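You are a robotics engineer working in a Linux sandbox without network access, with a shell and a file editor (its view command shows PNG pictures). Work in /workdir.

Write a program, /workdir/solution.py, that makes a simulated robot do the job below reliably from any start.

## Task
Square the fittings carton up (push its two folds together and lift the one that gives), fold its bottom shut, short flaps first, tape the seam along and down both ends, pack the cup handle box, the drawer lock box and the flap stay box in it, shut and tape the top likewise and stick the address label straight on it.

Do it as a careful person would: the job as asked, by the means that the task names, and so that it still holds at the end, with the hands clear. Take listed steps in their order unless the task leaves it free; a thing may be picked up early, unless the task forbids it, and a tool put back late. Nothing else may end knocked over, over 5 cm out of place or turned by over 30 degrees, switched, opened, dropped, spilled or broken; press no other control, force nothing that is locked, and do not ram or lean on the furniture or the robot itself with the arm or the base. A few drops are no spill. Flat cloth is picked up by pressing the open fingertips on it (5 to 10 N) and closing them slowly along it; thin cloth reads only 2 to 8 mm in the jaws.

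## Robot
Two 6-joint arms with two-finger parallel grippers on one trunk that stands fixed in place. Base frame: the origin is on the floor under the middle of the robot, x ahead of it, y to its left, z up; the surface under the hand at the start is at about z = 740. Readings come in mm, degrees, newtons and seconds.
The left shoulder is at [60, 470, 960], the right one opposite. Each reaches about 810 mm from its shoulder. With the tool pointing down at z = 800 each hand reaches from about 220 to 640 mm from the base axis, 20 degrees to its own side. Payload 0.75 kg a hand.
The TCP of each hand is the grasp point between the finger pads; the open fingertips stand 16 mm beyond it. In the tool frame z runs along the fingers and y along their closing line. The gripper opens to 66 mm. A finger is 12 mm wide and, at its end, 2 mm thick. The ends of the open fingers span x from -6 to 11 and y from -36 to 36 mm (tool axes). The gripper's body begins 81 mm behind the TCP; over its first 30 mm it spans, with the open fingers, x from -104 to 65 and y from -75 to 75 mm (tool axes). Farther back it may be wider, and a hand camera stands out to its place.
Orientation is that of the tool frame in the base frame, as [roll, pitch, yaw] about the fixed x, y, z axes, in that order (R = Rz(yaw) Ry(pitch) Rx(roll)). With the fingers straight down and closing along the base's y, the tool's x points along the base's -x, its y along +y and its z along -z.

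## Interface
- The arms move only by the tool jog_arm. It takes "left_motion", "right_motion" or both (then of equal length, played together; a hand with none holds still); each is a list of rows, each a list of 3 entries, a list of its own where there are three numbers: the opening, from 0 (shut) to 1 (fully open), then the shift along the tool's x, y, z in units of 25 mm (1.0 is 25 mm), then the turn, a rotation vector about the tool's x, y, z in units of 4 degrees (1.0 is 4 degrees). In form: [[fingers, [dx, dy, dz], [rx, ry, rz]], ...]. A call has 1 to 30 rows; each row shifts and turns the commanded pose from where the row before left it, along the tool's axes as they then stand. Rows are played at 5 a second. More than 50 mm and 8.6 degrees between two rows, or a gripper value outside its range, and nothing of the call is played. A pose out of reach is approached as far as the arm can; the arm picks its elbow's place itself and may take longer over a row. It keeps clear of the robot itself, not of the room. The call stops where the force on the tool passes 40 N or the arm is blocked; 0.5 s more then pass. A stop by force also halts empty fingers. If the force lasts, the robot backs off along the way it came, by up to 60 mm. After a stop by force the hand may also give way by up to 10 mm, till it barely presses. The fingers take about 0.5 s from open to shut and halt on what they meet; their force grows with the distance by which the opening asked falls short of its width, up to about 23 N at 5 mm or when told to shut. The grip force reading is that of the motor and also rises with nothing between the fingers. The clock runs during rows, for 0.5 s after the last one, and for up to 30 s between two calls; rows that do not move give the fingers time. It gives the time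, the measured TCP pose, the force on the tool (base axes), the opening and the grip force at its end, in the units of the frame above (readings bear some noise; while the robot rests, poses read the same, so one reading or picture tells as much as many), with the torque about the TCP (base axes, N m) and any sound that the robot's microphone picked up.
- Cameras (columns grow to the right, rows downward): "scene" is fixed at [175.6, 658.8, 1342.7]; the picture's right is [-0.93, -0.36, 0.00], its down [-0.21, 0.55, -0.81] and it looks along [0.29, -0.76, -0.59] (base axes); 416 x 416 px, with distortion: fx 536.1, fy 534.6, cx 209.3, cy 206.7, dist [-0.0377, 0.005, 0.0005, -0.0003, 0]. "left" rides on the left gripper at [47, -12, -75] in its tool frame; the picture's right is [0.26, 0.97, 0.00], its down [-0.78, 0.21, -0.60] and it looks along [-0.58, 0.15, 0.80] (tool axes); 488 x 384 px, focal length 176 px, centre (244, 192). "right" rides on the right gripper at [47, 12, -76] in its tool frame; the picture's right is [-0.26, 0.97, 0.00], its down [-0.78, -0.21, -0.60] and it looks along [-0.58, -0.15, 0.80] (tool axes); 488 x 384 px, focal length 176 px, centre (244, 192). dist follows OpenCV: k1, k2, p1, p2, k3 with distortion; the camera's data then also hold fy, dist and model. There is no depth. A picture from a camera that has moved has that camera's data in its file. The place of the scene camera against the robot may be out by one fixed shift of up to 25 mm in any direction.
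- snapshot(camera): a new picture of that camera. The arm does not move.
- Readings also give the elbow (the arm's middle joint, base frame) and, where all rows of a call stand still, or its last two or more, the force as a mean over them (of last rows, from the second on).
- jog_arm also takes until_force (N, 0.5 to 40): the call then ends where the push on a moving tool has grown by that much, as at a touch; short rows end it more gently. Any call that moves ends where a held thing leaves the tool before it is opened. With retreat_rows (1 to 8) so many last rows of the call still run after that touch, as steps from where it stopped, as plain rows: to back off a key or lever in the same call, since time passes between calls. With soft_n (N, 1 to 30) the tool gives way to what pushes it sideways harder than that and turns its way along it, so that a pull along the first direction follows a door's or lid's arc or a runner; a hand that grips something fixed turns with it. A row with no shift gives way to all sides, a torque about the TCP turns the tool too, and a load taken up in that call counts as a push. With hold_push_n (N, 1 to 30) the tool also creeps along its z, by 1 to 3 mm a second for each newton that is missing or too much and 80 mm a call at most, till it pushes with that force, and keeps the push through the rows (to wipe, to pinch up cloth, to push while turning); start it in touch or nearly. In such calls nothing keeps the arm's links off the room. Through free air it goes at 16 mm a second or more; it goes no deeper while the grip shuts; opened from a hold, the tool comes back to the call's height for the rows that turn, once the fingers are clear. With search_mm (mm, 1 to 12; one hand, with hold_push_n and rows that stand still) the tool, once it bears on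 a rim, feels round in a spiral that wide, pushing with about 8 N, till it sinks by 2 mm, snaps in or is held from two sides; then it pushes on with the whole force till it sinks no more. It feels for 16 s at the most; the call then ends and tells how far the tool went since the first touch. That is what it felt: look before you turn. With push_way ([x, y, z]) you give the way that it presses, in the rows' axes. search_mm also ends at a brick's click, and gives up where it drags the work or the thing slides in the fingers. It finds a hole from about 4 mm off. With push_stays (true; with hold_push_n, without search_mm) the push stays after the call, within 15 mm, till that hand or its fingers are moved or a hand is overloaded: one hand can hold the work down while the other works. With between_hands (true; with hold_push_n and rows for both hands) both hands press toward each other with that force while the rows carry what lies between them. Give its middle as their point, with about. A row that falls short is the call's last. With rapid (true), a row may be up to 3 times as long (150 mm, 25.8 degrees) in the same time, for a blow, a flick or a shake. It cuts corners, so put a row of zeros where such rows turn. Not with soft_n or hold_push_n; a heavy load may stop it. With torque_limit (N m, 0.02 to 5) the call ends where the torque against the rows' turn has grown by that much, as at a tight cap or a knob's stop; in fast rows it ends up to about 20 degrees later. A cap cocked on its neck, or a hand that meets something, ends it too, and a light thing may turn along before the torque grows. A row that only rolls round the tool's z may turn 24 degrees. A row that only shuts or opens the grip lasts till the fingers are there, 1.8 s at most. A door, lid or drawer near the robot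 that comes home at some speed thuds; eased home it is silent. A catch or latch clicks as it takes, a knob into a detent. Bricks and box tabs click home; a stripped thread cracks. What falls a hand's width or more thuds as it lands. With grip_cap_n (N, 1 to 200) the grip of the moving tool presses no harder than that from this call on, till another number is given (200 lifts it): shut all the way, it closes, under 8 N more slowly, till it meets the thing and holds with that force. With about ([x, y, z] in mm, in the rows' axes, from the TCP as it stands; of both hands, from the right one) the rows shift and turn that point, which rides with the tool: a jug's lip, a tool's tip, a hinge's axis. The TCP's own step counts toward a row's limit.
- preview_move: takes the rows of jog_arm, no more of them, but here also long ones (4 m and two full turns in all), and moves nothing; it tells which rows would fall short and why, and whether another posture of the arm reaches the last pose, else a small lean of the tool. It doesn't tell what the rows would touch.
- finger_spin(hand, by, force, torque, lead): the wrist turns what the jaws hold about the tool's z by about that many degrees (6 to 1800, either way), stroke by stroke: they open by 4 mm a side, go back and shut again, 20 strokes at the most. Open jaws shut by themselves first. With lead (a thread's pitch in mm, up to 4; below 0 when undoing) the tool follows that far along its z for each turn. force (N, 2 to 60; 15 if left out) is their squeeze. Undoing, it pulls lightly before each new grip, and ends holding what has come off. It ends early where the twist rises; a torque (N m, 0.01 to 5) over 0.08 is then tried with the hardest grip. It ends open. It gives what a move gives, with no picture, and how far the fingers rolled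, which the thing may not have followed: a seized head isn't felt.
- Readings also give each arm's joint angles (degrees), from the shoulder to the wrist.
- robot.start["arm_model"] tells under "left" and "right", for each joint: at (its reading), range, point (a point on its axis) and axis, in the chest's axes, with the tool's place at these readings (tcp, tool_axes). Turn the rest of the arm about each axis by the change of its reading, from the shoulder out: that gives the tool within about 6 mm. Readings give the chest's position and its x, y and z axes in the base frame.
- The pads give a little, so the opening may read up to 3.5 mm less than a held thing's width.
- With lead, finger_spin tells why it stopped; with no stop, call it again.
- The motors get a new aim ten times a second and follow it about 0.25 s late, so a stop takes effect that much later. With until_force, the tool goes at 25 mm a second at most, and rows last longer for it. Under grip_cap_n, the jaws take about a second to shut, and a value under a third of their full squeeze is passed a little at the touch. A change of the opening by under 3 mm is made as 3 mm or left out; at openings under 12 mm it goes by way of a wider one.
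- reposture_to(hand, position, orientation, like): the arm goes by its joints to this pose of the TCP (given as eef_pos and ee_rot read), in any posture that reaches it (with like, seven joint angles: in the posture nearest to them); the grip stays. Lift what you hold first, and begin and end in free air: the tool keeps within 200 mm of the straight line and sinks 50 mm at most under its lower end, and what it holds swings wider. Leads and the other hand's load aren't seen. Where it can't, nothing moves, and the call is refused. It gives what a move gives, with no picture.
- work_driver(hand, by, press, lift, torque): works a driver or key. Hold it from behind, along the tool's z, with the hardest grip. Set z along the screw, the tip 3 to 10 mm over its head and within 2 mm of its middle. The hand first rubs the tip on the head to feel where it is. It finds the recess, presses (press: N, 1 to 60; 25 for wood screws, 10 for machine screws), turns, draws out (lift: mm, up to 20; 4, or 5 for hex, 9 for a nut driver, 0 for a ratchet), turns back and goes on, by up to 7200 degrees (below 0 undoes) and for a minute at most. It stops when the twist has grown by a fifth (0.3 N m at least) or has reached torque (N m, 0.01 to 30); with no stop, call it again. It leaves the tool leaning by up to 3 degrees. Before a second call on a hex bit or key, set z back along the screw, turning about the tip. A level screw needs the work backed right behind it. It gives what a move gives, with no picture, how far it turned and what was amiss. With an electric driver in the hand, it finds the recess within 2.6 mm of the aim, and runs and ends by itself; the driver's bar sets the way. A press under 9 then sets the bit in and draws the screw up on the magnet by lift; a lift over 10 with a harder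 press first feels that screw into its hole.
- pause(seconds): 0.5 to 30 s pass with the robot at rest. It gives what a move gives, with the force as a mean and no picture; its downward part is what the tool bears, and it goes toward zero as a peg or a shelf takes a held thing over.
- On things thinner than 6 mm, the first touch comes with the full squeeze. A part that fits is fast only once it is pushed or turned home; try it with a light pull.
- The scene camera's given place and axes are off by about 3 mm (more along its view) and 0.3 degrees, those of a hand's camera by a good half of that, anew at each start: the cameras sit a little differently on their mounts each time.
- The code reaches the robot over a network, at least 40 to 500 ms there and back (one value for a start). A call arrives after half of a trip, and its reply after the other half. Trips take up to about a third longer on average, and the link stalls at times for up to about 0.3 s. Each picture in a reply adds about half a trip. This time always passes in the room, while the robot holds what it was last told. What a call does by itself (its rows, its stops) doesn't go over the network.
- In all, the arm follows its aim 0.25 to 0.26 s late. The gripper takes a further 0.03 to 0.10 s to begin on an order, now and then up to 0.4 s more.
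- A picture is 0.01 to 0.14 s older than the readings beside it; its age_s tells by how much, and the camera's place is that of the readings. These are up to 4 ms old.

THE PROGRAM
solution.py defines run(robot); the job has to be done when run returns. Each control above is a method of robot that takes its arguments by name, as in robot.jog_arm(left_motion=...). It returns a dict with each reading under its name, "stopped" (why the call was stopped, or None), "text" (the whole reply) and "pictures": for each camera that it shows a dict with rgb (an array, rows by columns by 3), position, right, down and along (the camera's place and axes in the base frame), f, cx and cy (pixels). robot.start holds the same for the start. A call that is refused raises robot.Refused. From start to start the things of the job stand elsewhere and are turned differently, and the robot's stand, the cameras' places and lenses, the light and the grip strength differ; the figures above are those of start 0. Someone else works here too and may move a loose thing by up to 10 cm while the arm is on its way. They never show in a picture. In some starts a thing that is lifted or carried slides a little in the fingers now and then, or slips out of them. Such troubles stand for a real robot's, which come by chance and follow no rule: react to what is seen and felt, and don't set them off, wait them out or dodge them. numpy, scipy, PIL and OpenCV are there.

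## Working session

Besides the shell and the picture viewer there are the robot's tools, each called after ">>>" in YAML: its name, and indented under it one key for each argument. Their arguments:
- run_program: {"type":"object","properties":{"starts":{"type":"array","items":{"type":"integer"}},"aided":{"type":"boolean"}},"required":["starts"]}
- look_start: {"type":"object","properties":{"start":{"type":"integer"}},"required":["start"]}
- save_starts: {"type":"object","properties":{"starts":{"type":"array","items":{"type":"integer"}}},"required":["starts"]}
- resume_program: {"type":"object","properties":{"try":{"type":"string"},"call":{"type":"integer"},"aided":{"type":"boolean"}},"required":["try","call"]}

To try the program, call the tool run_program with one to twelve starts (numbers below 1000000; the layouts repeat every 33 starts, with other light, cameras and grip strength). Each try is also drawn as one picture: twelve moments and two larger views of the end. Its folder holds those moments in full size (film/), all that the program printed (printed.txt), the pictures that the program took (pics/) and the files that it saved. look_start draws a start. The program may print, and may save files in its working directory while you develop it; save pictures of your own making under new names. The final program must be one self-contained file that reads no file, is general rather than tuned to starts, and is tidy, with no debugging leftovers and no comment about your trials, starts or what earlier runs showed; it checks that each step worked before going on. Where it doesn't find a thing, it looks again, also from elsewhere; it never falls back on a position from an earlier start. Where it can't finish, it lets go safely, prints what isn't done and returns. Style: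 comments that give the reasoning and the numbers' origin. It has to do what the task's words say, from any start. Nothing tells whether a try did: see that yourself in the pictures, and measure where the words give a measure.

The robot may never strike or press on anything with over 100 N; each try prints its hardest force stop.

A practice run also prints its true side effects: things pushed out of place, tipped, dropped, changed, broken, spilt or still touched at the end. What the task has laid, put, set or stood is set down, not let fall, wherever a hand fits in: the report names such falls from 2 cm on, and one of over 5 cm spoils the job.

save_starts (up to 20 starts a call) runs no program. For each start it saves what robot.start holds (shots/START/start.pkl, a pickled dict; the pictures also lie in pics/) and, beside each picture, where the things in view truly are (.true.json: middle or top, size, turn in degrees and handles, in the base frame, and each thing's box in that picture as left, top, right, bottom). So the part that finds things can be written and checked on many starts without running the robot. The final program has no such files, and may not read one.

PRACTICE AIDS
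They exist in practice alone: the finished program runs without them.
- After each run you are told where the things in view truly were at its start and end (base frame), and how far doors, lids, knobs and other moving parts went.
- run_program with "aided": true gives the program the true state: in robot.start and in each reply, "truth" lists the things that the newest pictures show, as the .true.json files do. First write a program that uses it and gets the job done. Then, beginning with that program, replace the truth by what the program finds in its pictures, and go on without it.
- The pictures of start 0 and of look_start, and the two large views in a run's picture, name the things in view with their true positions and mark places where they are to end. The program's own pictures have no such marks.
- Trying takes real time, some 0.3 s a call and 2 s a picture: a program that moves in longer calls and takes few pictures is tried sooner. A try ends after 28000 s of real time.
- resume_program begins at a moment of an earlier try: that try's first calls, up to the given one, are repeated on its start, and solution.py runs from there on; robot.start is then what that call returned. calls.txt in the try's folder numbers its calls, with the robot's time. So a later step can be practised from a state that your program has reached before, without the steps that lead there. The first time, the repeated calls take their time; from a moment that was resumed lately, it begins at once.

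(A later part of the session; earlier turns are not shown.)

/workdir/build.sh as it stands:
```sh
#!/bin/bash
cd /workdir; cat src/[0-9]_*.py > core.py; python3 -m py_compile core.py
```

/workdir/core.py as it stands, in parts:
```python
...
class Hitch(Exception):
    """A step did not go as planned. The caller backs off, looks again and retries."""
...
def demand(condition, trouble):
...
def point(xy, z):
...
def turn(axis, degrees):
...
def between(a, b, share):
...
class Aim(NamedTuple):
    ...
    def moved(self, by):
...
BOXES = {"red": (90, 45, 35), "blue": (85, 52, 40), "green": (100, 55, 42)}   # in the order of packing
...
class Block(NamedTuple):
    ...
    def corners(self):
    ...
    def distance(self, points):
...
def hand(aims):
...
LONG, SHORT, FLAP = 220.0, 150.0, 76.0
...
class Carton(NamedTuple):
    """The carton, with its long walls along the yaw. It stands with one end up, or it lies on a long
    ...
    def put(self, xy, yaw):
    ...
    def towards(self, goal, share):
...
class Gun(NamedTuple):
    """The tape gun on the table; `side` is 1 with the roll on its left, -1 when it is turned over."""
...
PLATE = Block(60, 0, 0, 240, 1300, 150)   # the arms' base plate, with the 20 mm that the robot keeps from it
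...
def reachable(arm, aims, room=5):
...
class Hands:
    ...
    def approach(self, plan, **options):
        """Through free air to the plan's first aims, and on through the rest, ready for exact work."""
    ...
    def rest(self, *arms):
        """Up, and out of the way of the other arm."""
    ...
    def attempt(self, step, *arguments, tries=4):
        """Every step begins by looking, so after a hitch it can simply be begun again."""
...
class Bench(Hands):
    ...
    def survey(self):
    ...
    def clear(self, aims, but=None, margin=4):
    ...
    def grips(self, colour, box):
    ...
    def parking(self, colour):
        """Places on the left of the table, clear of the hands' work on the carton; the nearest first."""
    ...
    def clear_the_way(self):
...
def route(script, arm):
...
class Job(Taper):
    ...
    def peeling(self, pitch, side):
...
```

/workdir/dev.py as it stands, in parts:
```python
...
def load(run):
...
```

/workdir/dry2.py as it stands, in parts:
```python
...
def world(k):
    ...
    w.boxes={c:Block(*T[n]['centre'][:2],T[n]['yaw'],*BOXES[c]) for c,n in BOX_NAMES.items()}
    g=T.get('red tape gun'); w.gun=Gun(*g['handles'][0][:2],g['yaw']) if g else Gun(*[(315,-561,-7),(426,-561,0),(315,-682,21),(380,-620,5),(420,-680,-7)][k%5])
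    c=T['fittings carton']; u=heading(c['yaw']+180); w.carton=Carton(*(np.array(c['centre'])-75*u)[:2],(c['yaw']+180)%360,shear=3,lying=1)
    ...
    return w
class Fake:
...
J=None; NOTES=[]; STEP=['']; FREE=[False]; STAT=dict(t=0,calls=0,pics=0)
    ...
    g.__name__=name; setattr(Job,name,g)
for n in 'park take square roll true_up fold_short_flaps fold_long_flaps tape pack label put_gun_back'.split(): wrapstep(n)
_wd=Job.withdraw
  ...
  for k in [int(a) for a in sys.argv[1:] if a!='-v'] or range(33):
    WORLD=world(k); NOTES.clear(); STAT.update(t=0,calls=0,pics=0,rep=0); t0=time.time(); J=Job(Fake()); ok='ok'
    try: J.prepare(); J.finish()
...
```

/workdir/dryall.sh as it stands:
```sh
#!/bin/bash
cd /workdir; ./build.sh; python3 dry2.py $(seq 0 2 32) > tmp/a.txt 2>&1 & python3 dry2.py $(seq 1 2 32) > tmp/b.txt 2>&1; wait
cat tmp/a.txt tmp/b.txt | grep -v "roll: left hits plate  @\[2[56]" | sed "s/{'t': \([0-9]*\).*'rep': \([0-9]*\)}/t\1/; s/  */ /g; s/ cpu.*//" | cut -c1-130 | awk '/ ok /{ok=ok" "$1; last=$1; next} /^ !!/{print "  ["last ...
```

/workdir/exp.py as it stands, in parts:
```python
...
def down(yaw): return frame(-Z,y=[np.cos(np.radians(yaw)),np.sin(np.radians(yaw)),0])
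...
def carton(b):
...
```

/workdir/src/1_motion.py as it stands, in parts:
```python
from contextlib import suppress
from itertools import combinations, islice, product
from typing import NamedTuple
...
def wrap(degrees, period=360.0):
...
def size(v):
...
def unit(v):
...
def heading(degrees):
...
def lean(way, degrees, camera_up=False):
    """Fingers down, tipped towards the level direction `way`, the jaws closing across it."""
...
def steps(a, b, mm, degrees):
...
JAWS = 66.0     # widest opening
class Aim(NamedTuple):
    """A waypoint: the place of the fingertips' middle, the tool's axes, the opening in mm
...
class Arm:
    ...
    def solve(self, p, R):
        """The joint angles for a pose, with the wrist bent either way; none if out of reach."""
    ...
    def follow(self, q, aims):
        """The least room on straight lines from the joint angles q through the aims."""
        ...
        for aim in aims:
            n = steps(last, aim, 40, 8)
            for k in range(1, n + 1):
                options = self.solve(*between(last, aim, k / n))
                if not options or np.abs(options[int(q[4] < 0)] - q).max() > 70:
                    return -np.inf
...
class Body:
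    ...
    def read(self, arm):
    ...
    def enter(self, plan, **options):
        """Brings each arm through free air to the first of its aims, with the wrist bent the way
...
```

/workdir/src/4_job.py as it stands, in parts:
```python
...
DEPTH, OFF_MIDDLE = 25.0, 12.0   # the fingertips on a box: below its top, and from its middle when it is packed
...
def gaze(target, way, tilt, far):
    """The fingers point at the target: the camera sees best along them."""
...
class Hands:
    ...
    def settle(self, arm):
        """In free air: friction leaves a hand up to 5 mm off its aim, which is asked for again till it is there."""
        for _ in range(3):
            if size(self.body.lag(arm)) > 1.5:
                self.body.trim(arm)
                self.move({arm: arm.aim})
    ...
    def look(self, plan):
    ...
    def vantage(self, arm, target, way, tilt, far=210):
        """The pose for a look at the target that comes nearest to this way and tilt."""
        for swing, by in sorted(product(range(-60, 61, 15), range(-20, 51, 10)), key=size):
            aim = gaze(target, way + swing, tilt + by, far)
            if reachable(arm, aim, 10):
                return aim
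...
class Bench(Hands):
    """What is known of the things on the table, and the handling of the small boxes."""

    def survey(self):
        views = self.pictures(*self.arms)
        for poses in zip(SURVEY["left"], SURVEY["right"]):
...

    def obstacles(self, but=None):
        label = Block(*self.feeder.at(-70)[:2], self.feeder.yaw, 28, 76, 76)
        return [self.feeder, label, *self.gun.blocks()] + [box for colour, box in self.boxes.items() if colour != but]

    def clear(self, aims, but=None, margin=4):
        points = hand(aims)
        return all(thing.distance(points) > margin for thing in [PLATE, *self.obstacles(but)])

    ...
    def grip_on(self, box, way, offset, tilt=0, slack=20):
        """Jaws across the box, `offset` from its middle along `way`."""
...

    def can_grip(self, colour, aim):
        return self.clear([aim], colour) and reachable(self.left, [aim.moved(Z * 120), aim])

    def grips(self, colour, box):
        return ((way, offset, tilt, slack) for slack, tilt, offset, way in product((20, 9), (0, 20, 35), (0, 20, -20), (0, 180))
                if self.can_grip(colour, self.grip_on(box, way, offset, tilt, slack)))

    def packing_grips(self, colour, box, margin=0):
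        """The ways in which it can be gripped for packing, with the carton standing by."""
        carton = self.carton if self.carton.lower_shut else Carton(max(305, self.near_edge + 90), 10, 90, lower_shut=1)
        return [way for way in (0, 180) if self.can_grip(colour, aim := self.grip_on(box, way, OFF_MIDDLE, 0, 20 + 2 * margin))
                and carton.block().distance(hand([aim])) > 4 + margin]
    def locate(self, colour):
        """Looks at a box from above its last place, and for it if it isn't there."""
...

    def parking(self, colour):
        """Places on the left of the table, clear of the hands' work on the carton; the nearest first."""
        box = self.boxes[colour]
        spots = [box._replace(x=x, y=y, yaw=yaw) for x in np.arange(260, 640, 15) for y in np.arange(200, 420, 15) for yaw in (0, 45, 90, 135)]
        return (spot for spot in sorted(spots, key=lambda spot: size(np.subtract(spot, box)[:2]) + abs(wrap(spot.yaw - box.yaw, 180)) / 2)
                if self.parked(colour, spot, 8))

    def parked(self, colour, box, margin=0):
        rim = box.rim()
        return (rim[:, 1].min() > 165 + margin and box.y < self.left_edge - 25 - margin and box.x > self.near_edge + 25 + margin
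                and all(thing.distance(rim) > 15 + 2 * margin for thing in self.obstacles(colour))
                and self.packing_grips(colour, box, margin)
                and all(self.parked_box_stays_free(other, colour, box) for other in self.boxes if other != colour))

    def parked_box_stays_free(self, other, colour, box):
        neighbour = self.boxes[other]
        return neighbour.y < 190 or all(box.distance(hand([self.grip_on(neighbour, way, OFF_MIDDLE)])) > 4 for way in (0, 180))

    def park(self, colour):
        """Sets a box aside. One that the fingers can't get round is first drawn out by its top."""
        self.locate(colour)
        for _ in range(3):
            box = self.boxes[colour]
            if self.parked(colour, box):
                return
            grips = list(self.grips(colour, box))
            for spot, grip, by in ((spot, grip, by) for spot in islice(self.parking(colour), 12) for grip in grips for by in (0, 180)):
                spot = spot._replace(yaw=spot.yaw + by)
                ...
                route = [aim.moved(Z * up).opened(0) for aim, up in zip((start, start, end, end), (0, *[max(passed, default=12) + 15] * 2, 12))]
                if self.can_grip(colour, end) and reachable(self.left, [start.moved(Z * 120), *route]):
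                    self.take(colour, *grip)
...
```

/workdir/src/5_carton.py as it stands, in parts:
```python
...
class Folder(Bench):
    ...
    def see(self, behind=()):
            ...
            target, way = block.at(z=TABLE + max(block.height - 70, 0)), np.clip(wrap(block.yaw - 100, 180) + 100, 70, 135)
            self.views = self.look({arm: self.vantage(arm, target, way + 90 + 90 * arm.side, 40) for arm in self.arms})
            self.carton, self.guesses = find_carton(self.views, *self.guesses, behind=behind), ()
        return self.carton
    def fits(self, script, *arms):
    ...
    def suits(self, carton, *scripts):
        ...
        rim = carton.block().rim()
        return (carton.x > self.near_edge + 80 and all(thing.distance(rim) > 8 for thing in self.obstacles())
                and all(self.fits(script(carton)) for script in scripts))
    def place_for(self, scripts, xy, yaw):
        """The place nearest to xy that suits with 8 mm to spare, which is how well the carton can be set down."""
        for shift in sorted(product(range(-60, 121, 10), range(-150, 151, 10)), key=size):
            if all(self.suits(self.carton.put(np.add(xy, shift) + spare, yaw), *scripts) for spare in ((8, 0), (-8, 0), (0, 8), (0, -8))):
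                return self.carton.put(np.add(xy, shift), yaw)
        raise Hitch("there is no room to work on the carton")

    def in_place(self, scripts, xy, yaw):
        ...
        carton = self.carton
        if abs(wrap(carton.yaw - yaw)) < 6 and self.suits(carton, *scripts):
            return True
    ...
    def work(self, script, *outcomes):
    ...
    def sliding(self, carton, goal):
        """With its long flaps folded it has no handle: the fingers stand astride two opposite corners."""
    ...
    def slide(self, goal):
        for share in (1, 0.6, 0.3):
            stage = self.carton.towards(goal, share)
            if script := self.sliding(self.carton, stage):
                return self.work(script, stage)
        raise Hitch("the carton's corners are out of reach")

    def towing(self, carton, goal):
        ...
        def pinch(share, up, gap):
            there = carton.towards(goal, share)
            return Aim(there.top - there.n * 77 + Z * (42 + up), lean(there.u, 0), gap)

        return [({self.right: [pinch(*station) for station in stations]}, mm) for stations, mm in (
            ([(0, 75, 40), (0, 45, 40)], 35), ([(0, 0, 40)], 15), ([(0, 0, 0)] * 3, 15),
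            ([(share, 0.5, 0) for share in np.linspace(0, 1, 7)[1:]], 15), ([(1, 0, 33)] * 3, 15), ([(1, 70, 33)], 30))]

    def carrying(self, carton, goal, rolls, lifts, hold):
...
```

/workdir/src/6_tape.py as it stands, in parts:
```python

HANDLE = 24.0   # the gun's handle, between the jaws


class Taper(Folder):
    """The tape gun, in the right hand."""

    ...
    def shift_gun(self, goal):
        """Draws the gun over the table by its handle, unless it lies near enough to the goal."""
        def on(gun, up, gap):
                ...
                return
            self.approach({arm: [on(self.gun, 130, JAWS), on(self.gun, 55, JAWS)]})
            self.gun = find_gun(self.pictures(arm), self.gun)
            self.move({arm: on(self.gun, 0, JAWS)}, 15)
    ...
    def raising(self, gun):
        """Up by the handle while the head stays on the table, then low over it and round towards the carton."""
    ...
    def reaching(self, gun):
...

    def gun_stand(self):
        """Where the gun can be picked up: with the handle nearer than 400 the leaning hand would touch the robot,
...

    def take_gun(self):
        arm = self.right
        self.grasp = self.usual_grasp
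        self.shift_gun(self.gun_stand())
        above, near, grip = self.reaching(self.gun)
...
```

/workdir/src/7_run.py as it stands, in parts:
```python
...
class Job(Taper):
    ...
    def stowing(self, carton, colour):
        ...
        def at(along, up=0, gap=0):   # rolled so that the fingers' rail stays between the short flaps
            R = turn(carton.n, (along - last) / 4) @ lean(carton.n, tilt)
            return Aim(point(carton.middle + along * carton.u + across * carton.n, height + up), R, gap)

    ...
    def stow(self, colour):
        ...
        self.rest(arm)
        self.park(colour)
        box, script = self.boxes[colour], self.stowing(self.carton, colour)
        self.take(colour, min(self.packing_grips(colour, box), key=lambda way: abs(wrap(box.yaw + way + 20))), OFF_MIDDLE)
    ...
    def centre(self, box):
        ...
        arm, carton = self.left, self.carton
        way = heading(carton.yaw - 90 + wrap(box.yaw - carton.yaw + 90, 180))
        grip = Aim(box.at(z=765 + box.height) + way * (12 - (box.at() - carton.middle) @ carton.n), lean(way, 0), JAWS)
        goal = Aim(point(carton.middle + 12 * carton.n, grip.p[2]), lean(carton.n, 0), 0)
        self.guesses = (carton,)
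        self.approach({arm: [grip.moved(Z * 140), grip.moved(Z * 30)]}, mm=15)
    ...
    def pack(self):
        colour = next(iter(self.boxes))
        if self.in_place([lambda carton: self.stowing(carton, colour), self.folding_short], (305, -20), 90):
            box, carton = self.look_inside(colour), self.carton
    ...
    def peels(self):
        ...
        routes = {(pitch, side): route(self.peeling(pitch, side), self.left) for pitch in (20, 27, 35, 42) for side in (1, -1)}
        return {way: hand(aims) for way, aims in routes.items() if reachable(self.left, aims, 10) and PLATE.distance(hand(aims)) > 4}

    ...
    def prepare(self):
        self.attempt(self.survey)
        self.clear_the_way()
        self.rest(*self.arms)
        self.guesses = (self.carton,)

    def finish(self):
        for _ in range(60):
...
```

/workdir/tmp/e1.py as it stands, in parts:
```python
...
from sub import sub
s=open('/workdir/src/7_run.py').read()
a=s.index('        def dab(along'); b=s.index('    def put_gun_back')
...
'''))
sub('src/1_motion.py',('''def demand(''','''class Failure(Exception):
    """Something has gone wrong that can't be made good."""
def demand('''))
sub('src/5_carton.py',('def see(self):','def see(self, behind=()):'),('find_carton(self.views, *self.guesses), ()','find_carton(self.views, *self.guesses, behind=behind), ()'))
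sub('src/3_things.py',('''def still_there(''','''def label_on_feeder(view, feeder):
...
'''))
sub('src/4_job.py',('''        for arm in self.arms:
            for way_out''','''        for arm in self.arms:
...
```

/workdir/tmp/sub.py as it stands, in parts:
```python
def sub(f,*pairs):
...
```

View /workdir/tmp/a.png

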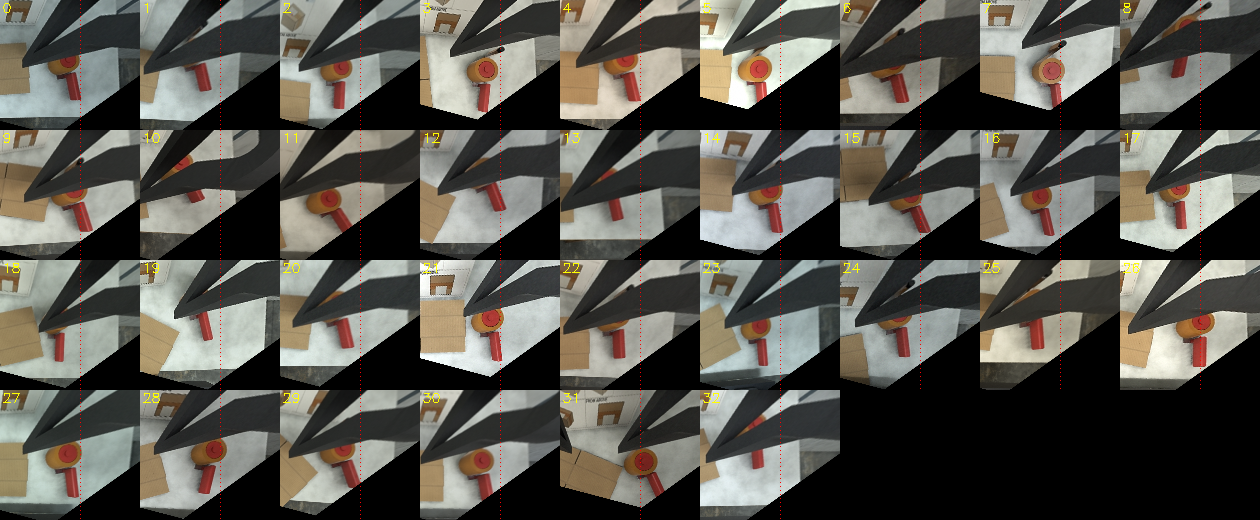

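```bash
cd /workdir && python3 - <<'EOF'
import sys; sys.path.insert(0,'/workdir/tmp')
from sub import sub
s=open('/workdir/src/6_tape.py').read()
a=s.index('    def gun_stand'); b=s.index('    def take_gun')
s=s[:a]+s[b:]
s=s.replace('self.shift_gun(self.gun_stand())','self.shift_gun(STAND)')
s=s.replace('''HANDLE = 24.0   # the gun's handle, between the jaws
''','''HANDLE = 24.0   # the gun's handle, between the jaws
# Where the gun is picked up. Nearer by, the leaning hand would touch the robot;
# turned less, the wrist would have to pass through straight.
STAND = Gun(410, -650, 15)
''')
open('/workdir/src/6_tape.py','w').write(s)
sub('src/7_run.py',('''        self.clear_the_way()
''','''        self.clear_the_way()
        if self.gun.y > STAND.y + 20:
            self.rest(*self.arms)
            self.attempt(self.shift_gun, STAND)
'''))
sub('src/5_carton.py',('''        """The place nearest to xy that suits with 8 mm to spare, which is how well the carton can be set down."""
        for shift in sorted(product(range(-60, 121, 10), range(-150, 151, 10)), key=size):
            if all(self.suits(self.carton.put(np.add(xy, shift) + spare, yaw), *scripts) for spare in ((8, 0), (-8, 0), (0, 8), (0, -8))):
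                return self.carton.put(np.add(xy, shift), yaw)
''','''        """The place nearest to xy that suits, if possible with 8 mm to spare, which is how well the carton can be set down."""
        @cache
        def suits(dx, dy, by):
            return self.suits(self.carton.put(np.add(xy, (dx, dy)), yaw + by), *scripts)

        places = sorted(product(range(-64, 121, 8), range(-200, 161, 8), (0, 8, -8)), key=lambda place: size(np.multiply(place, (1, 1, 8))))
        for spare, (dx, dy, by) in product((8, 0), places):
            if all(suits(dx + a * spare, dy + b * spare, by) for a, b in ((0, 0), (1, 0), (-1, 0), (0, 1), (0, -1))):
                return self.carton.put(np.add(xy, (dx, dy)), yaw + by)
'''),
('if abs(wrap(carton.yaw - yaw)) < 6 and','if abs(wrap(carton.yaw - yaw)) < 12 and'),
('carton.x > self.near_edge + 80 and','carton.x > self.near_edge + (65 if carton.lying else 80) and'))
sub('src/1_motion.py',('from itertools','from functools import cache\nfrom itertools'))
s=open('/workdir/dry2.py').read()
s=s.replace("Gun(*[(315,-561,-7),(426,-561,0),(315,-682,21),(380,-620,5),(420,-680,-7)][k%5])","Gun(*({31:(345,-770,30),5:(330,-590,0),11:(370,-600,28),28:(360,-630,-15),8:(490,-600,-15)}.get(k) or [(340,-580,-7),(426,-561,0),(330,-682,15),(380,-620,5),(420,-680,-7)][k%5]))")
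open('/workdir/dry2.py','w').write(s)
EOF
./build.sh; cat > tmp/t2.py <<'EOF'
import sys; sys.argv=['x']; sys.path.insert(0,'/workdir')
import dry2
from dry2 import *
dry2.WORLD=world(17); J=dry2.J=Job(Fake()); J.survey()
for g in (STAND,STAND._replace(yaw=20),STAND._replace(yaw=10),STAND._replace(yaw=25),STAND._replace(y=-630)):
    aims=J.reaching(g)+sum(J.raising(g),[]); print(g,[round(J.right.follow(q,aims[1:]),1) for q in J.right.solve(*aims[0][:2])])
J.boxes={}
c=Carton(337,-194,103,90,88,90,90); g=c.put((330,-225),90)
for arm in J.arms:
  for diagonal in (1,-1):
    o=[]
    for tilt,up in product((40,25,55),(False,True)):
        def corner(share,out=0,u=0):
            there=c.towards(g,share); reach = (there.u * LONG + diagonal * SHORT * heading(there.yaw - there.shear)) * arm.side / 2
            return Aim(there.middle + reach + unit(reach) * (out - 11) + Z * (u - 10), lean(-unit(reach), tilt, up), 30)
        aims=[corner(0,22,130),corner(0,22),corner(0),corner(.5),corner(1),corner(1,22),corner(1,22,130)]
        o.append((J.clear(aims),[round(max(-99,arm.follow(q,aims[1:]))) for q in arm.solve(*aims[0][:2])]))
    print(arm.name,diagonal,o)
EOF
python3 tmp/t2.py 2>&1 | cut -c1-190
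```

```text
Gun(x=410, y=-650, yaw=15, side=1.0) [np.float64(14.9), -inf]
Gun(x=410, y=-650, yaw=20, side=1.0) [np.float64(14.9), -inf]
Gun(x=410, y=-650, yaw=10, side=1.0) [np.float64(14.9), -inf]
Gun(x=410, y=-650, yaw=25, side=1.0) [np.float64(14.9), -inf]
Gun(x=410, y=-630, yaw=15, side=1.0) [np.float64(14.9), -inf]
left 1 [(True, [-99, -99]), (True, [-99, -99]), (True, []), (True, []), (True, [-99, -99]), (True, [-99, -99])]
left -1 [(False, [17, 15]), (False, [17, 15]), (False, [26, 4]), (False, [15, 4]), (False, [10, 10]), (False, [10, 10])]
right 1 [(False, [11, 11]), (False, [11, 11]), (True, [19, 11]), (True, [19, 11]), (False, [4, 4]), (False, [4, 4])]
right -1 [(True, [20, -1]), (True, [20, -1]), (True, [29, 8]), (True, [29, 8]), (True, [12, -9]), (True, [12, -9])]
```

```bash
cd /workdir && python3 - <<'EOF'
import sys; sys.path.insert(0,'/workdir/tmp')
from sub import sub
sub('src/5_carton.py',('''        for share in (1, 0.6, 0.3):
            stage = self.carton.towards(goal, share)
            if script := self.sliding(self.carton, stage):
                return self.work(script, stage)
        raise Hitch("the carton's corners are out of reach")
''','''        """In one go, or else to a stage from which the hands can take it on by its other corners."""
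        stages = [self.carton.towards(goal._replace(x=goal.x + out / share), share) for out in (0, 15, 30) for share in (1, 0.6, 0.3, 0.05)]
        scripts = [(stage, script) for stage in stages if self.suits(stage) and (script := self.sliding(self.carton, stage))]
        demand(scripts, "the carton's corners are out of reach")
        stage, script = next(((stage, script) for stage, script in scripts if self.sliding(stage, goal)), scripts[0])
        self.work(script, stage)
'''))
EOF
./dryall.sh
```

```text
  [0] !! : right hits gun @[ 375. -584. 748.]
label: there is no room to work on the carton
2 FAILED t881
  [4] !! label: right hits gun @[ 399. -593. 748.]
  [8] !! tape: right joint jump @[ -22. 13. 105. 6. 44. -172.] [ -23. 13. 106. -172. -43. -1.]
  [8] !! tape: right room @-2 q[ -23. 19. 95. -177. -62. -39.] [ 474. -633. 884.]
park: the flap stay box is still in the way
10 FAILED t113
label: there is no room to work on the carton
12 FAILED t877
  [14] !! label: right hits gun @[ 402. -618. 748.]
  [16] !! put_gun_back: left room @0 q[ 26. 54. 26. 0. 100. 26.] [575. 215. 920.]
  [22] !! tape: right joint jump @[ -22. 13. 105. 6. 44. -172.] [ -23. 13. 106. -172. -43. -1.]
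  [22] !! tape: right room @-2 q[ -23. 19. 95. -177. -62. -39.] [ 474. -633. 884.]
  [24] !! square: left hits plate free @[ 244. -137. 858.]
  [24] !! tape: right joint jump @[ -22. 13. 105. 6. 44. -172.] [ -23. 13. 106. -172. -43. -1.]
  [24] !! tape: right room @-2 q[ -23. 19. 95. -177. -62. -39.] [ 474. -633. 884.]
  [1] !! : right hits gun @[ 461. -561. 748.]
  [1] !! tape: right joint jump @[ -22. 13. 105. 6. 44. -172.] [ -23. 13. 106. -172. -43. -1.]
  [1] !! tape: right room @-2 q[ -23. 19. 95. -177. -62. -39.] [ 474. -633. 884.]
  [5] !! pack: left room @0 q[ 65. 45. 26. -5. 106. 64.] [ 304. -20. 1010.]
  [13] !! put_gun_back: left room @-2 q[ 17. 34. 47. -0. 99. -177.] [ 550. 321. 1009.]
  [13] !! put_gun_back: left joint jump @[ 17. 34. 47. -0. 99. -177.] [ 17. 31. 52. 180. -97. -4.]
next step: the left hand can't get a look at [ 573. -366. 740.]
15 FAILED t152
park: the flap stay box is still in the way
19 FAILED t132
  [23] !! tape: right joint jump @[ -22. 13. 105. 6. 44. -172.] [ -23. 13. 106. -172. -43. -1.]
  [23] !! tape: right room @-2 q[ -23. 19. 95. -177. -62. -39.] [ 474. -633. 884.]
  [25] !! put_gun_back: left room @-0 q[ 32. 22. 67. -0. 91. -175.] [ 454. 220. 1008.]
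  [25] !! put_gun_back: left joint jump @[ 32. 22. 67. -0. 91. -175.] [ 32. 20. 70. 180. -90. -2.]
  [29] !! pack: left room @0 q[ 62. 45. 26. -5. 106. 60.] [ 336. -4. 1010.]
  [31] !! tape: right joint jump @[ -22. 13. 105. 6. 44. -172.] [ -23. 13. 106. -172. -43. -1.]
  [31] !! tape: right room @-2 q[ -23. 19. 95. -177. -62. -39.] [ 474. -633. 884.]
ok: 0 4 6 8 14 16 18 20 22 24 26 28 30 32 1 3 5 7 9 11 13 17 21 23 25 27 29 31
```

```bash
cd /workdir && python3 - <<'EOF'
import sys; sys.path.insert(0,'/workdir/tmp')
from sub import sub
sub('src/1_motion.py',('''            n = steps(last, aim, 40, 8)
''','''            n = steps(last, aim, 40, 8)
            if n > 21:   # half a turn might be made either way round
                return -np.inf
'''))
sub('src/6_tape.py',('''            self.approach({arm: [on(self.gun, 130, JAWS), on(self.gun, 55, JAWS)]})
''','''            self.body.enter({arm: [on(self.gun, 130, JAWS), on(self.gun, 0, JAWS), on(goal, 0, JAWS), on(goal, 120, JAWS)]})
            self.approach({arm: on(self.gun, 55, JAWS)})
'''))
EOF
./build.sh; cat > tmp/t2.py <<'EOF'
import sys; sys.argv=['x']; sys.path.insert(0,'/workdir')
import dry2
from dry2 import *
for k in range(33):
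    dry2.WORLD=world(k); J=dry2.J=Job(Fake()); J.feeder=dry2.WORLD.feeder; o=''
    for side in (1,-1):
        for pitch in (12,20,27,35,42):
            aims=route(J.peeling(pitch,side),J.left); r=[J.left.follow(q,aims[1:]) for q in J.left.solve(*aims[0][:2])]
            o+=' %3d%s'%(max(r+[-99]),' ' if PLATE.distance(hand(aims))>4 else 'P')
        o+=' |'
    if '-' in o[:25] or 'P' in o[:25] or k in (2,12): print(k,np.round(J.feeder[:3]),o)
EOF
python3 tmp/t2.py 2>&1 | cut -c1-190
```

```text
1 [556. 223.  -9.]   27P  27   22   16   13  |  27P  27   22   16   13  |
2 [527. 104. -36.]    7    7    7   -4  -99  |   7    7    7   -4  -99  |
3 [526. 109.   8.]   19P  23P  26   29   31  |  19P  23P  26   29   31  |
5 [476.  20.  -5.]   18P  22P  25P  28   29  |  18P  22P  25P  28   29  |
7 [531.  90.   0.]   21P  25P  28   31   32  |  21P  25P  28   31   32  |
12 [661.  81. -24.]    7    7    4    3    2  |   7    7    4    3    2  |
15 [473.  94.  -8.]   26P  31P  34P  34   29  |  26P  31P  34P  34   29  |
17 [490.  79.  13.]   14P  18P  22   24   26  |  14P  18P  22   24   26  |
20 [534.  94.   3.]   20P  24   27   29   31  |  20P  24   27   29   31  |
21 [541.  51.   3.]   15P  18   21   23   25  |  15P  18   21   23   25  |
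22 [486.  52.  -1.]   19P  23P  27P  29   31  |  19P  23P  27P  29   31  |
23 [491. 111.  11.]   19P  23P  27   30   32  |  19P  23P  27   30   31  |
24 [534. 141.  -5.]   26P  31   34   30   24  |  26P  31   34   30   24  |
26 [498. 212. -20.]   19P  19P  18    9    7  |  19P  19P  18    9    7  |
27 [531. 140.   0.]   25P  29P  33   34   29  |  25P  29P  33   34   29  |
28 [491. 163.  -2.]   28P  33P  37   35   29  |  28P  33P  37   35   29  |
30 [531. 140.   0.]   25P  29P  33   34   29  |  25P  29P  33   34   29  |
31 [511.  59.  26.]   -2P   2    5    9   11  |  -2P   2    5    8    8  |
```

```bash
cd /workdir && python3 - <<'EOF'
import sys; sys.path.insert(0,'/workdir/tmp')
from sub import sub
sub('src/7_run.py',('''        return {way: hand(aims) for way, aims in routes.items() if reachable(self.left, aims, 10) and PLATE.distance(hand(aims)) > 4}''',
'''        return {way: hand(aims) for room in (15, 3) for way, aims in routes.items()
                if reachable(self.left, aims, room) and PLATE.distance(hand(aims)) > 4}'''))
EOF
./build.sh; python3 dry2.py 2 12 | cut -c1-130; cat > tmp/t2.py <<'EOF'
import sys; sys.argv=['x']; sys.path.insert(0,'/workdir')
import dry2
from dry2 import *
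for k in (10,19):
    dry2.WORLD=world(k); J=dry2.J=Job(Fake())
    for nm in ('take','draw_out'):
        def w(f,nm):
            def g(*a): print('  ',nm,a,{c[0]:np.round(b[:3]) for c,b in J.boxes.items()}); return f(*a)
            return g
        setattr(J,nm,w(getattr(J,nm),nm))
    try: J.prepare()
    except SystemExit: pass
    print(k,{c[0]:np.round(b[:3]) for c,b in J.boxes.items()},[np.round(s[:3]) for s in islice(J.parking('red'),3)],len(list(J.grips('red',J.boxes['red']))))
EOF
python3 tmp/t2.py 2>&1 | cut -c1-190 | sed 's/array//g; s/  */ /g'
```

```text
2 ok {'t': 977, 'calls': 359, 'pics': 124, 'rep': 12} cpu 10
12 ok {'t': 970, 'calls': 353, 'pics': 125, 'rep': 10} cpu 9
 take ('blue', 0, 0, 0, 20) {'r': ([598., 137., -45.]), 'b': ([477., 159., 131.]), 'g': ([ 440., 275., -164.])}
 draw_out ('red',) {'r': ([598., 137., -45.]), 'b': ([350, 335, 45]), 'g': ([ 440., 275., -164.])}
 draw_out ('red',) {'r': ([567., 163., -45.]), 'b': ([350, 335, 45]), 'g': ([ 440., 275., -164.])}
 draw_out ('red',) {'r': ([547., 197., -45.]), 'b': ([350, 335, 45]), 'g': ([ 440., 275., -164.])}
park: the flap stay box is still in the way
10 {'r': ([507., 197., -45.]), 'b': ([350, 335, 45]), 'g': ([ 440., 275., -164.])} [] 20
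 take ('green', 180, 0, 0, 20) {'r': ([ 524., 20., -176.]), 'b': ([401., 3., -12.]), 'g': ([286., 41., 112.])}
 take ('blue', 0, 0, 0, 20) {'r': ([ 524., 20., -176.]), 'b': ([401., 3., -12.]), 'g': ([290, 230, 90])}
 draw_out ('red',) {'r': ([ 524., 20., -176.]), 'b': ([395, 215, 0]), 'g': ([290, 230, 90])}
 draw_out ('red',) {'r': ([ 517., 59., -176.]), 'b': ([395, 215, 0]), 'g': ([290, 230, 90])}
 draw_out ('red',) {'r': ([ 479., 73., -176.]), 'b': ([395, 215, 0]), 'g': ([290, 230, 90])}
park: the flap stay box is still in the way
19 {'r': ([ 439., 73., -176.]), 'b': ([395, 215, 0]), 'g': ([290, 230, 90])} [] 22
```

```bash
cd /workdir && python3 - <<'EOF'
import sys; sys.path.insert(0,'/workdir/tmp')
from sub import sub
sub('src/4_job.py',('''    def obstacles(self, but=None):''','''    def obstacles(self, *but):'''),
('if colour != but]','if colour not in but]'),
('''    def clear(self, aims, but=None, margin=4):
        points = hand(aims)
        return all(thing.distance(points) > margin for thing in [PLATE, *self.obstacles(but)])''','''    def clear(self, aims, *but):
        points = hand(aims)
        return all(thing.distance(points) > 4 for thing in [PLATE, *self.obstacles(*but)])'''),
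('''    def can_grip(self, colour, aim):
        return self.clear([aim], colour) and''','''    def can_grip(self, aim, *gone):
        return self.clear([aim], *gone) and'''),
('self.can_grip(colour, self.grip_on(box, way, offset, tilt, slack))','self.can_grip(self.grip_on(box, way, offset, tilt, slack), colour)'),
('self.can_grip(colour, end)','self.can_grip(end, colour)'),
('''"""The ways in which it can be gripped for packing, with the carton standing by."""''','''"""The ways in which it can be gripped for packing, when the carton stands by and the boxes before it are gone."""
        gone = list(BOXES)[:list(BOXES).index(colour) + 1]'''),
('''self.can_grip(colour, aim := self.grip_on(box, way, OFF_MIDDLE, 0, 20 + 2 * margin))''','''self.can_grip(aim := self.grip_on(box, way, OFF_MIDDLE, 0, 20 + 2 * margin), *gone)'''))
s=open('/workdir/src/4_job.py').read()
a=s.index('    def parking('); b=s.index('    def park(')
s=s[:a]+'''    def parking(self, colour):
        """Places on the left of the table, clear of the hands' work on the carton; the nearest first."""
        box = self.boxes[colour]
        spots = [box._replace(x=x, y=y, yaw=yaw) for x in np.arange(260, 640, 15) for y in np.arange(155, 420, 15) for yaw in (0, 45, 90, 135)]
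        spots.sort(key=lambda spot: size(np.subtract(spot, box)[:2]) + abs(wrap(spot.yaw - box.yaw, 180)) / 2)
        for self.kerb in range(self.kerb, 119, -15):
            if found := list(islice((spot for spot in spots if self.parked(colour, spot, 6)), 12)):
                return found
        return []

    def parked(self, colour, box, margin=0):
        """It lies beyond the kerb, can be gripped when its turn comes, and leaves room to grip those before it."""
        rim, before = box.rim(), [self.boxes[other] for other in list(self.boxes)[:list(self.boxes).index(colour)]]
        return (rim[:, 1].min() > self.kerb + margin and box.y < self.left_edge - 25 - margin and box.x > self.near_edge + 25 + margin
                and all(thing.distance(rim) > 15 + 2 * margin for thing in self.obstacles(colour))
                and self.packing_grips(colour, box, margin)
                and all(box.distance(hand([self.grip_on(other, way, OFF_MIDDLE)])) > 4 + margin
                        for other in before if other.y > self.kerb for way in (0, 180)))

'''+s[b:]
s=s.replace('islice(self.parking(colour), 12) for grip','self.parking(colour) for grip')
s=s.replace('''handling of the small boxes."""
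''','''handling of the small boxes."""

    kerb = 165   # boxes to the left of this leave the hands all the room that they can use; it gives way on a narrow table
''')
s=s.replace("        for _ in range(3):\n            box = self.boxes[colour]\n            if self.parked","        for _ in range(5):\n            box = self.boxes[colour]\n            if self.parked")
open('/workdir/src/4_job.py','w').write(s)
sub('src/7_run.py',('''        self.park(colour)
        box, script''','''        self.locate(colour)
        if not self.packing_grips(colour, self.boxes[colour]):
            self.park(colour)
        box, script'''))
sub('src/5_carton.py',('''            self.views = self.look({arm: self.vantage(arm, target, way + 90 + 90 * arm.side, 40) for arm in self.arms})
''','''            self.views = self.look({arm: self.vantage(arm, target, way + 90 + 90 * arm.side, 40) for arm in self.arms})
'''))
sub('src/4_job.py',('''        for swing, by in sorted(product(range(-60, 61, 15), range(-20, 51, 10)), key=size):
            aim = gaze(target, way + swing, tilt + by, far)
''','''        for back, (swing, by) in product((0, 80, 160), sorted(product(range(-60, 61, 15), range(-20, 51, 10)), key=size)):
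            aim = gaze(target, way + swing, tilt + by, far + back)
'''))
EOF
./build.sh; python3 dry2.py 10 19 15| cut -c1-130
```

```text
pack: the right hand can't work at [332. -20. 964.]
10 FAILED {'t': 530, 'calls': 196, 'pics': 80, 'rep': 6} cpu 17
   !! : right hits gun  @[ 375. -584.  748.]
park: the flap stay box is still in the way
19 FAILED {'t': 173, 'calls': 83, 'pics': 26, 'rep': 0} cpu 9
15 ok {'t': 1095, 'calls': 403, 'pics': 137, 'rep': 11} cpu 25
```

```bash
cd /workdir && python3 tmp/t2.py 2>&1 | cut -c1-190 | sed 's/array//g; s/  */ /g'; python3 dry2.py -v 10 | grep -v repost | tail -6 | cut -c1-130
```

```text
 take ('blue', 0, 0, 0, 20) {'r': ([598., 137., -45.]), 'b': ([477., 159., 131.]), 'g': ([ 440., 275., -164.])}
 take ('red', 0, 20, 20, 20) {'r': ([598., 137., -45.]), 'b': ([365, 350, 0]), 'g': ([ 440., 275., -164.])}
10 {'r': ([515, 200, 0]), 'b': ([365, 350, 0]), 'g': ([ 440., 275., -164.])} [([515, 200, 0])] 19
 take ('green', 180, 0, 0, 20) {'r': ([ 524., 20., -176.]), 'b': ([401., 3., -12.]), 'g': ([286., 41., 112.])}
 take ('blue', 0, 0, 0, 20) {'r': ([ 524., 20., -176.]), 'b': ([401., 3., -12.]), 'g': ([290, 230, 90])}
 draw_out ('red',) {'r': ([ 524., 20., -176.]), 'b': ([410, 200, 0]), 'g': ([290, 230, 90])}
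 draw_out ('red',) {'r': ([ 517., 59., -176.]), 'b': ([410, 200, 0]), 'g': ([290, 230, 90])}
 draw_out ('red',) {'r': ([ 479., 73., -176.]), 'b': ([410, 200, 0]), 'g': ([290, 230, 90])}
 draw_out ('red',) {'r': ([ 439., 73., -176.]), 'b': ([410, 200, 0]), 'g': ([290, 230, 90])}
 draw_out ('red',) {'r': ([ 479., 73., -176.]), 'b': ([410, 200, 0]), 'g': ([290, 230, 90])}
park: the flap stay box is still in the way
19 {'r': ([ 439., 73., -176.]), 'b': ([410, 200, 0]), 'g': ([290, 230, 90])} [] 22
   take red 0 12.0 [409. -20.  90.  90.   0.   0.   0.   0.   1.] t484
   pack [409. -20.  90.  90.   0.   0.   0.   0.   1.] t517
   pack [409. -20.  90.  90.   0.   0.   0.   0.   1.] t525
pack: the right hand can't work at [332. -20. 964.]
10 FAILED {'t': 530, 'calls': 196, 'pics': 80, 'rep': 6} cpu 17
   !! : right hits gun  @[ 375. -584.  748.]
```

```bash
cd /workdir && python3 - <<'EOF'
import sys; sys.path.insert(0,'/workdir/tmp')
from sub import sub
sub('src/4_job.py',('''on the carton; the nearest first."""''','''on the carton. The nearest come first,
        but a row that is filled from the near edge on leaves the most room for the others."""'''),
('size(np.subtract(spot, box)[:2]) + abs(wrap(spot.yaw - box.yaw, 180)) / 2)','size(np.subtract(spot, box)[:2]) + spot.x + abs(spot.yaw - 90) / 2)'))
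sub('src/7_run.py',('''[lambda carton: self.stowing(carton, colour), self.folding_short]''','''[*(partial(self.stowing, colour=other) for other in self.boxes), self.folding_short]'''))
sub('src/1_motion.py',('import cache','import cache, partial'))
sub('src/5_carton.py',('''Z * (42 + up), lean(there.u, 0), gap)

        return [({self.right: [pinch(*station) for station in stations]}, mm) for stations, mm in (
            ([(0, 75, 40), (0, 45, 40)], 35), ([(0, 0, 40)], 15), ([(0, 0, 0)] * 3, 15),
            ([(share, 0.5, 0) for share in np.linspace(0, 1, 7)[1:]], 15), ([(1, 0, 33)] * 3, 15), ([(1, 70, 33)], 30))]
''','''Z * (42 + up), lean(there.u, tilt), gap)

        for tilt in (0, 15, 30):
            script = [({self.right: [pinch(*station) for station in stations]}, mm) for stations, mm in (
                ([(0, 75, 40), (0, 45, 40)], 35), ([(0, 0, 40)], 15), ([(0, 0, 0)] * 3, 15),
                ([(share, 0.5, 0) for share in np.linspace(0, 1, 7)[1:]], 15), ([(1, 0, 33)] * 3, 15), ([(1, 70, 33)], 30))]
            if self.fits(script):
                break
        return script
'''))
EOF
sed -i "s/for n in 'park take square/for n in 'prepare park take square/; s/WORLD=world(k); NOTES.clear();/WORLD=world(k); NOTES.clear(); STEP[0]='';/" dry2.py; grep -n "gun" dry2.py | cut -c1-200 | sed -n 2,4p; ./dryall.sh | grep -v "hits gun @.*748"
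```

```text
37:        for name,b in [('plate',PLATE),('feeder',J.feeder),('label',J.obstacles()[1])]+[('gun',g) for g in J.gun.blocks() if not(a is J.right and STEP[0] in('tape','put_gun_back'))]+[(c,b) for c,b 
89:core.find_gun=lambda v,near=None:near or WORLD.gun
103:for n in 'prepare park take square roll true_up fold_short_flaps fold_long_flaps tape pack label put_gun_back'.split(): wrapstep(n)
pack: the flap stay box is still in the way
10 FAILED t584
  [24] !! square: left hits plate free @[ 244. -137. 858.]
  [32] !! park: left hits plate @[266. 193. 782.]
  [5] !! pack: left room @0 q[ 65. 45. 26. -5. 106. 64.] [ 304. -20. 1010.]
  [11] !! park: left hits plate @[266. 201. 782.]
park: the flap stay box is still in the way
19 FAILED t178
  [29] !! pack: left room @0 q[ 62. 45. 26. -5. 106. 60.] [ 336. -4. 1010.]
ok: 0 2 4 6 8 12 14 16 18 20 22 24 26 28 30 32 1 3 5 7 9 11 13 15 17 21 23 25 27 29 31
```

```bash
cd /workdir && sed -i 's/try: J.prepare()/try: J.prepare(); J.finish()/' tmp/t2.py; python3 tmp/t2.py 2>&1 | cut -c1-190 | sed 's/array//g; s/  */ /g'; python3 dry2.py -v 10 | grep -v repost | tail -8 | cut -c1-130; python3 -c "
import pickle; L=pickle.load(open('tmp/lay2.pkl','rb')); print({k:(int(v[0][0]),int(v[0][1])) for k,v in L.items()}); print(L[19][1].get('label feeder'))"
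```

```text
 take ('blue', 0, 0, 0, 20) {'r': ([598., 137., -45.]), 'b': ([477., 159., 131.]), 'g': ([ 440., 275., -164.])}
 take ('red', 0, 20, 20, 20) {'r': ([598., 137., -45.]), 'b': ([350, 335, 45]), 'g': ([ 440., 275., -164.])}
 draw_out ('red',) {'r': ([515, 200, 0]), 'b': ([350, 335, 45]), 'g': ([ 440., 275., -164.])}
 draw_out ('red',) {'r': ([475., 200., 0.]), 'b': ([350, 335, 45]), 'g': ([ 440., 275., -164.])}
 draw_out ('red',) {'r': ([515., 200., 0.]), 'b': ([350, 335, 45]), 'g': ([ 440., 275., -164.])}
 draw_out ('red',) {'r': ([475., 200., 0.]), 'b': ([350, 335, 45]), 'g': ([ 440., 275., -164.])}
 draw_out ('red',) {'r': ([515., 200., 0.]), 'b': ([350, 335, 45]), 'g': ([ 440., 275., -164.])}
pack: the flap stay box is still in the way
10 {'r': ([475., 200., 0.]), 'b': ([350, 335, 45]), 'g': ([ 440., 275., -164.])} [] 12
 take ('green', 180, 0, 0, 20) {'r': ([ 524., 20., -176.]), 'b': ([401., 3., -12.]), 'g': ([286., 41., 112.])}
 take ('blue', 0, 0, 0, 20) {'r': ([ 524., 20., -176.]), 'b': ([401., 3., -12.]), 'g': ([260, 230, 90])}
 draw_out ('red',) {'r': ([ 524., 20., -176.]), 'b': ([350, 215, 90]), 'g': ([260, 230, 90])}
 draw_out ('red',) {'r': ([ 517., 59., -176.]), 'b': ([350, 215, 90]), 'g': ([260, 230, 90])}
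 draw_out ('red',) {'r': ([ 479., 73., -176.]), 'b': ([350, 215, 90]), 'g': ([260, 230, 90])}
 draw_out ('red',) {'r': ([ 439., 73., -176.]), 'b': ([350, 215, 90]), 'g': ([260, 230, 90])}
 draw_out ('red',) {'r': ([ 479., 73., -176.]), 'b': ([350, 215, 90]), 'g': ([260, 230, 90])}
park: the flap stay box is still in the way
19 {'r': ([ 439., 73., -176.]), 'b': ([350, 215, 90]), 'g': ([260, 230, 90])} [] 22
   roll [ 408. -165.   90.   90.   88.   90.   90.    0.    0.] t400
   roll [ 408. -165.   90.   90.    0.    0.    0.    1.    1.] t423
   pack [407. -40.  90.  90.   0.   0.   0.   0.   1.] t446
   pack [409.  44.  90.  90.   0.   0.   0.   0.   1.] t468
   park red [409.  44.  90.  90.   0.   0.   0.   0.   1.] t484
pack: the flap stay box is still in the way
10 FAILED {'t': 584, 'calls': 234, 'pics': 81, 'rep': 6} cpu 27
   !! prepare: right hits gun  @[ 375. -584.  748.]
{0: (216, 370), 1: (220, 387), 2: (179, 415), 3: (207, 375), 4: (242, 398), 5: (185, 378), 6: (221, 526), 7: (173, 360), 8: (220, 475), 9: (218, 347), 10: (322, 382), 11: (188, 470), 12: (218, 422), 13: (267, 479), 14: (222, 370), 15: (230, 276), 16: (214, 374), 17: (201, 371), 18: (217, 311), 19: (245, 152), 20: (266, 421), 21: (203, 320), 22: (221, 421), 23: (203, 320), 24: (178, 438), 25: (268, 524), 26: (206, 418), 27: (180, 392), 28: (209, 372), 29: (292, 385), 30: (178, 420), 31: (205, 290), 32: (218, 471)}
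None
```

```bash
cd /workdir && python3 - <<'EOF'
import sys; sys.path.insert(0,'/workdir/tmp')
from sub import sub
sub('src/7_run.py',('''            R = turn(carton.n, (along - last) / 4) @ lean(carton.n, tilt)
''','''            R = turn(carton.n, (along - last) / 4) @ lean(carton.n, 25 if up > 100 else tilt)
'''),
('''        way = heading(carton.yaw - 90 + wrap(box.yaw - carton.yaw + 90, 180))
        grip = Aim(box.at(z=765 + box.height) + way * (12 - (box.at() - carton.middle) @ carton.n), lean(way, 0), JAWS)
        goal = Aim(point(carton.middle + 12 * carton.n, grip.p[2]), lean(carton.n, 0), 0)
''','''        way = heading(carton.yaw - 90 + wrap(box.yaw - carton.yaw + 90, 180))
        grip = Aim(box.at(z=765 + box.height) + way * (22 - (box.at() - carton.middle) @ carton.n), lean(way, 15), JAWS)
        goal = Aim(point(carton.middle + 22 * carton.n, grip.p[2]), lean(carton.n, 15), 0)
'''))
sub('src/4_job.py',('''                if self.can_grip(end, colour) and reachable(self.left, [start.moved(Z * 120), *route]):''',
'''                passing = [Aim(*between(*route[1:3], share), box.width) for share in np.linspace(0, 1, 7)]
                if self.can_grip(end, colour) and self.clear(passing, colour) and reachable(self.left, [start.moved(Z * 120), *route]):'''))
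EOF
./build.sh; python3 dry2.py 10 11 32 30 | cut -c1-130 | grep -v "hits gun"; cat > solution.py <<'EOF'
import sys; sys.path.insert(0,'/workdir')
import dev
def run(robot): dev.run(robot,maxh=4)
EOF
cp solution.py fresh.py
```

```text
10 ok {'t': 975, 'calls': 360, 'pics': 126, 'rep': 10} cpu 24
   !! take: left hits carton free @[515. 200. 801.]
   !! label: right room @0 q[  18.   50.   26.   40.  118. -102.] [ 496. -200. 1010.]
   !! put_gun_back: right room @0 q[  18.   50.   26.   40.  118. -102.] [ 496. -200. 1010.]
11 ok {'t': 984, 'calls': 360, 'pics': 126, 'rep': 10} cpu 10
32 ok {'t': 944, 'calls': 347, 'pics': 122, 'rep': 12} cpu 10
30 ok {'t': 939, 'calls': 343, 'pics': 119, 'rep': 10} cpu 9
```

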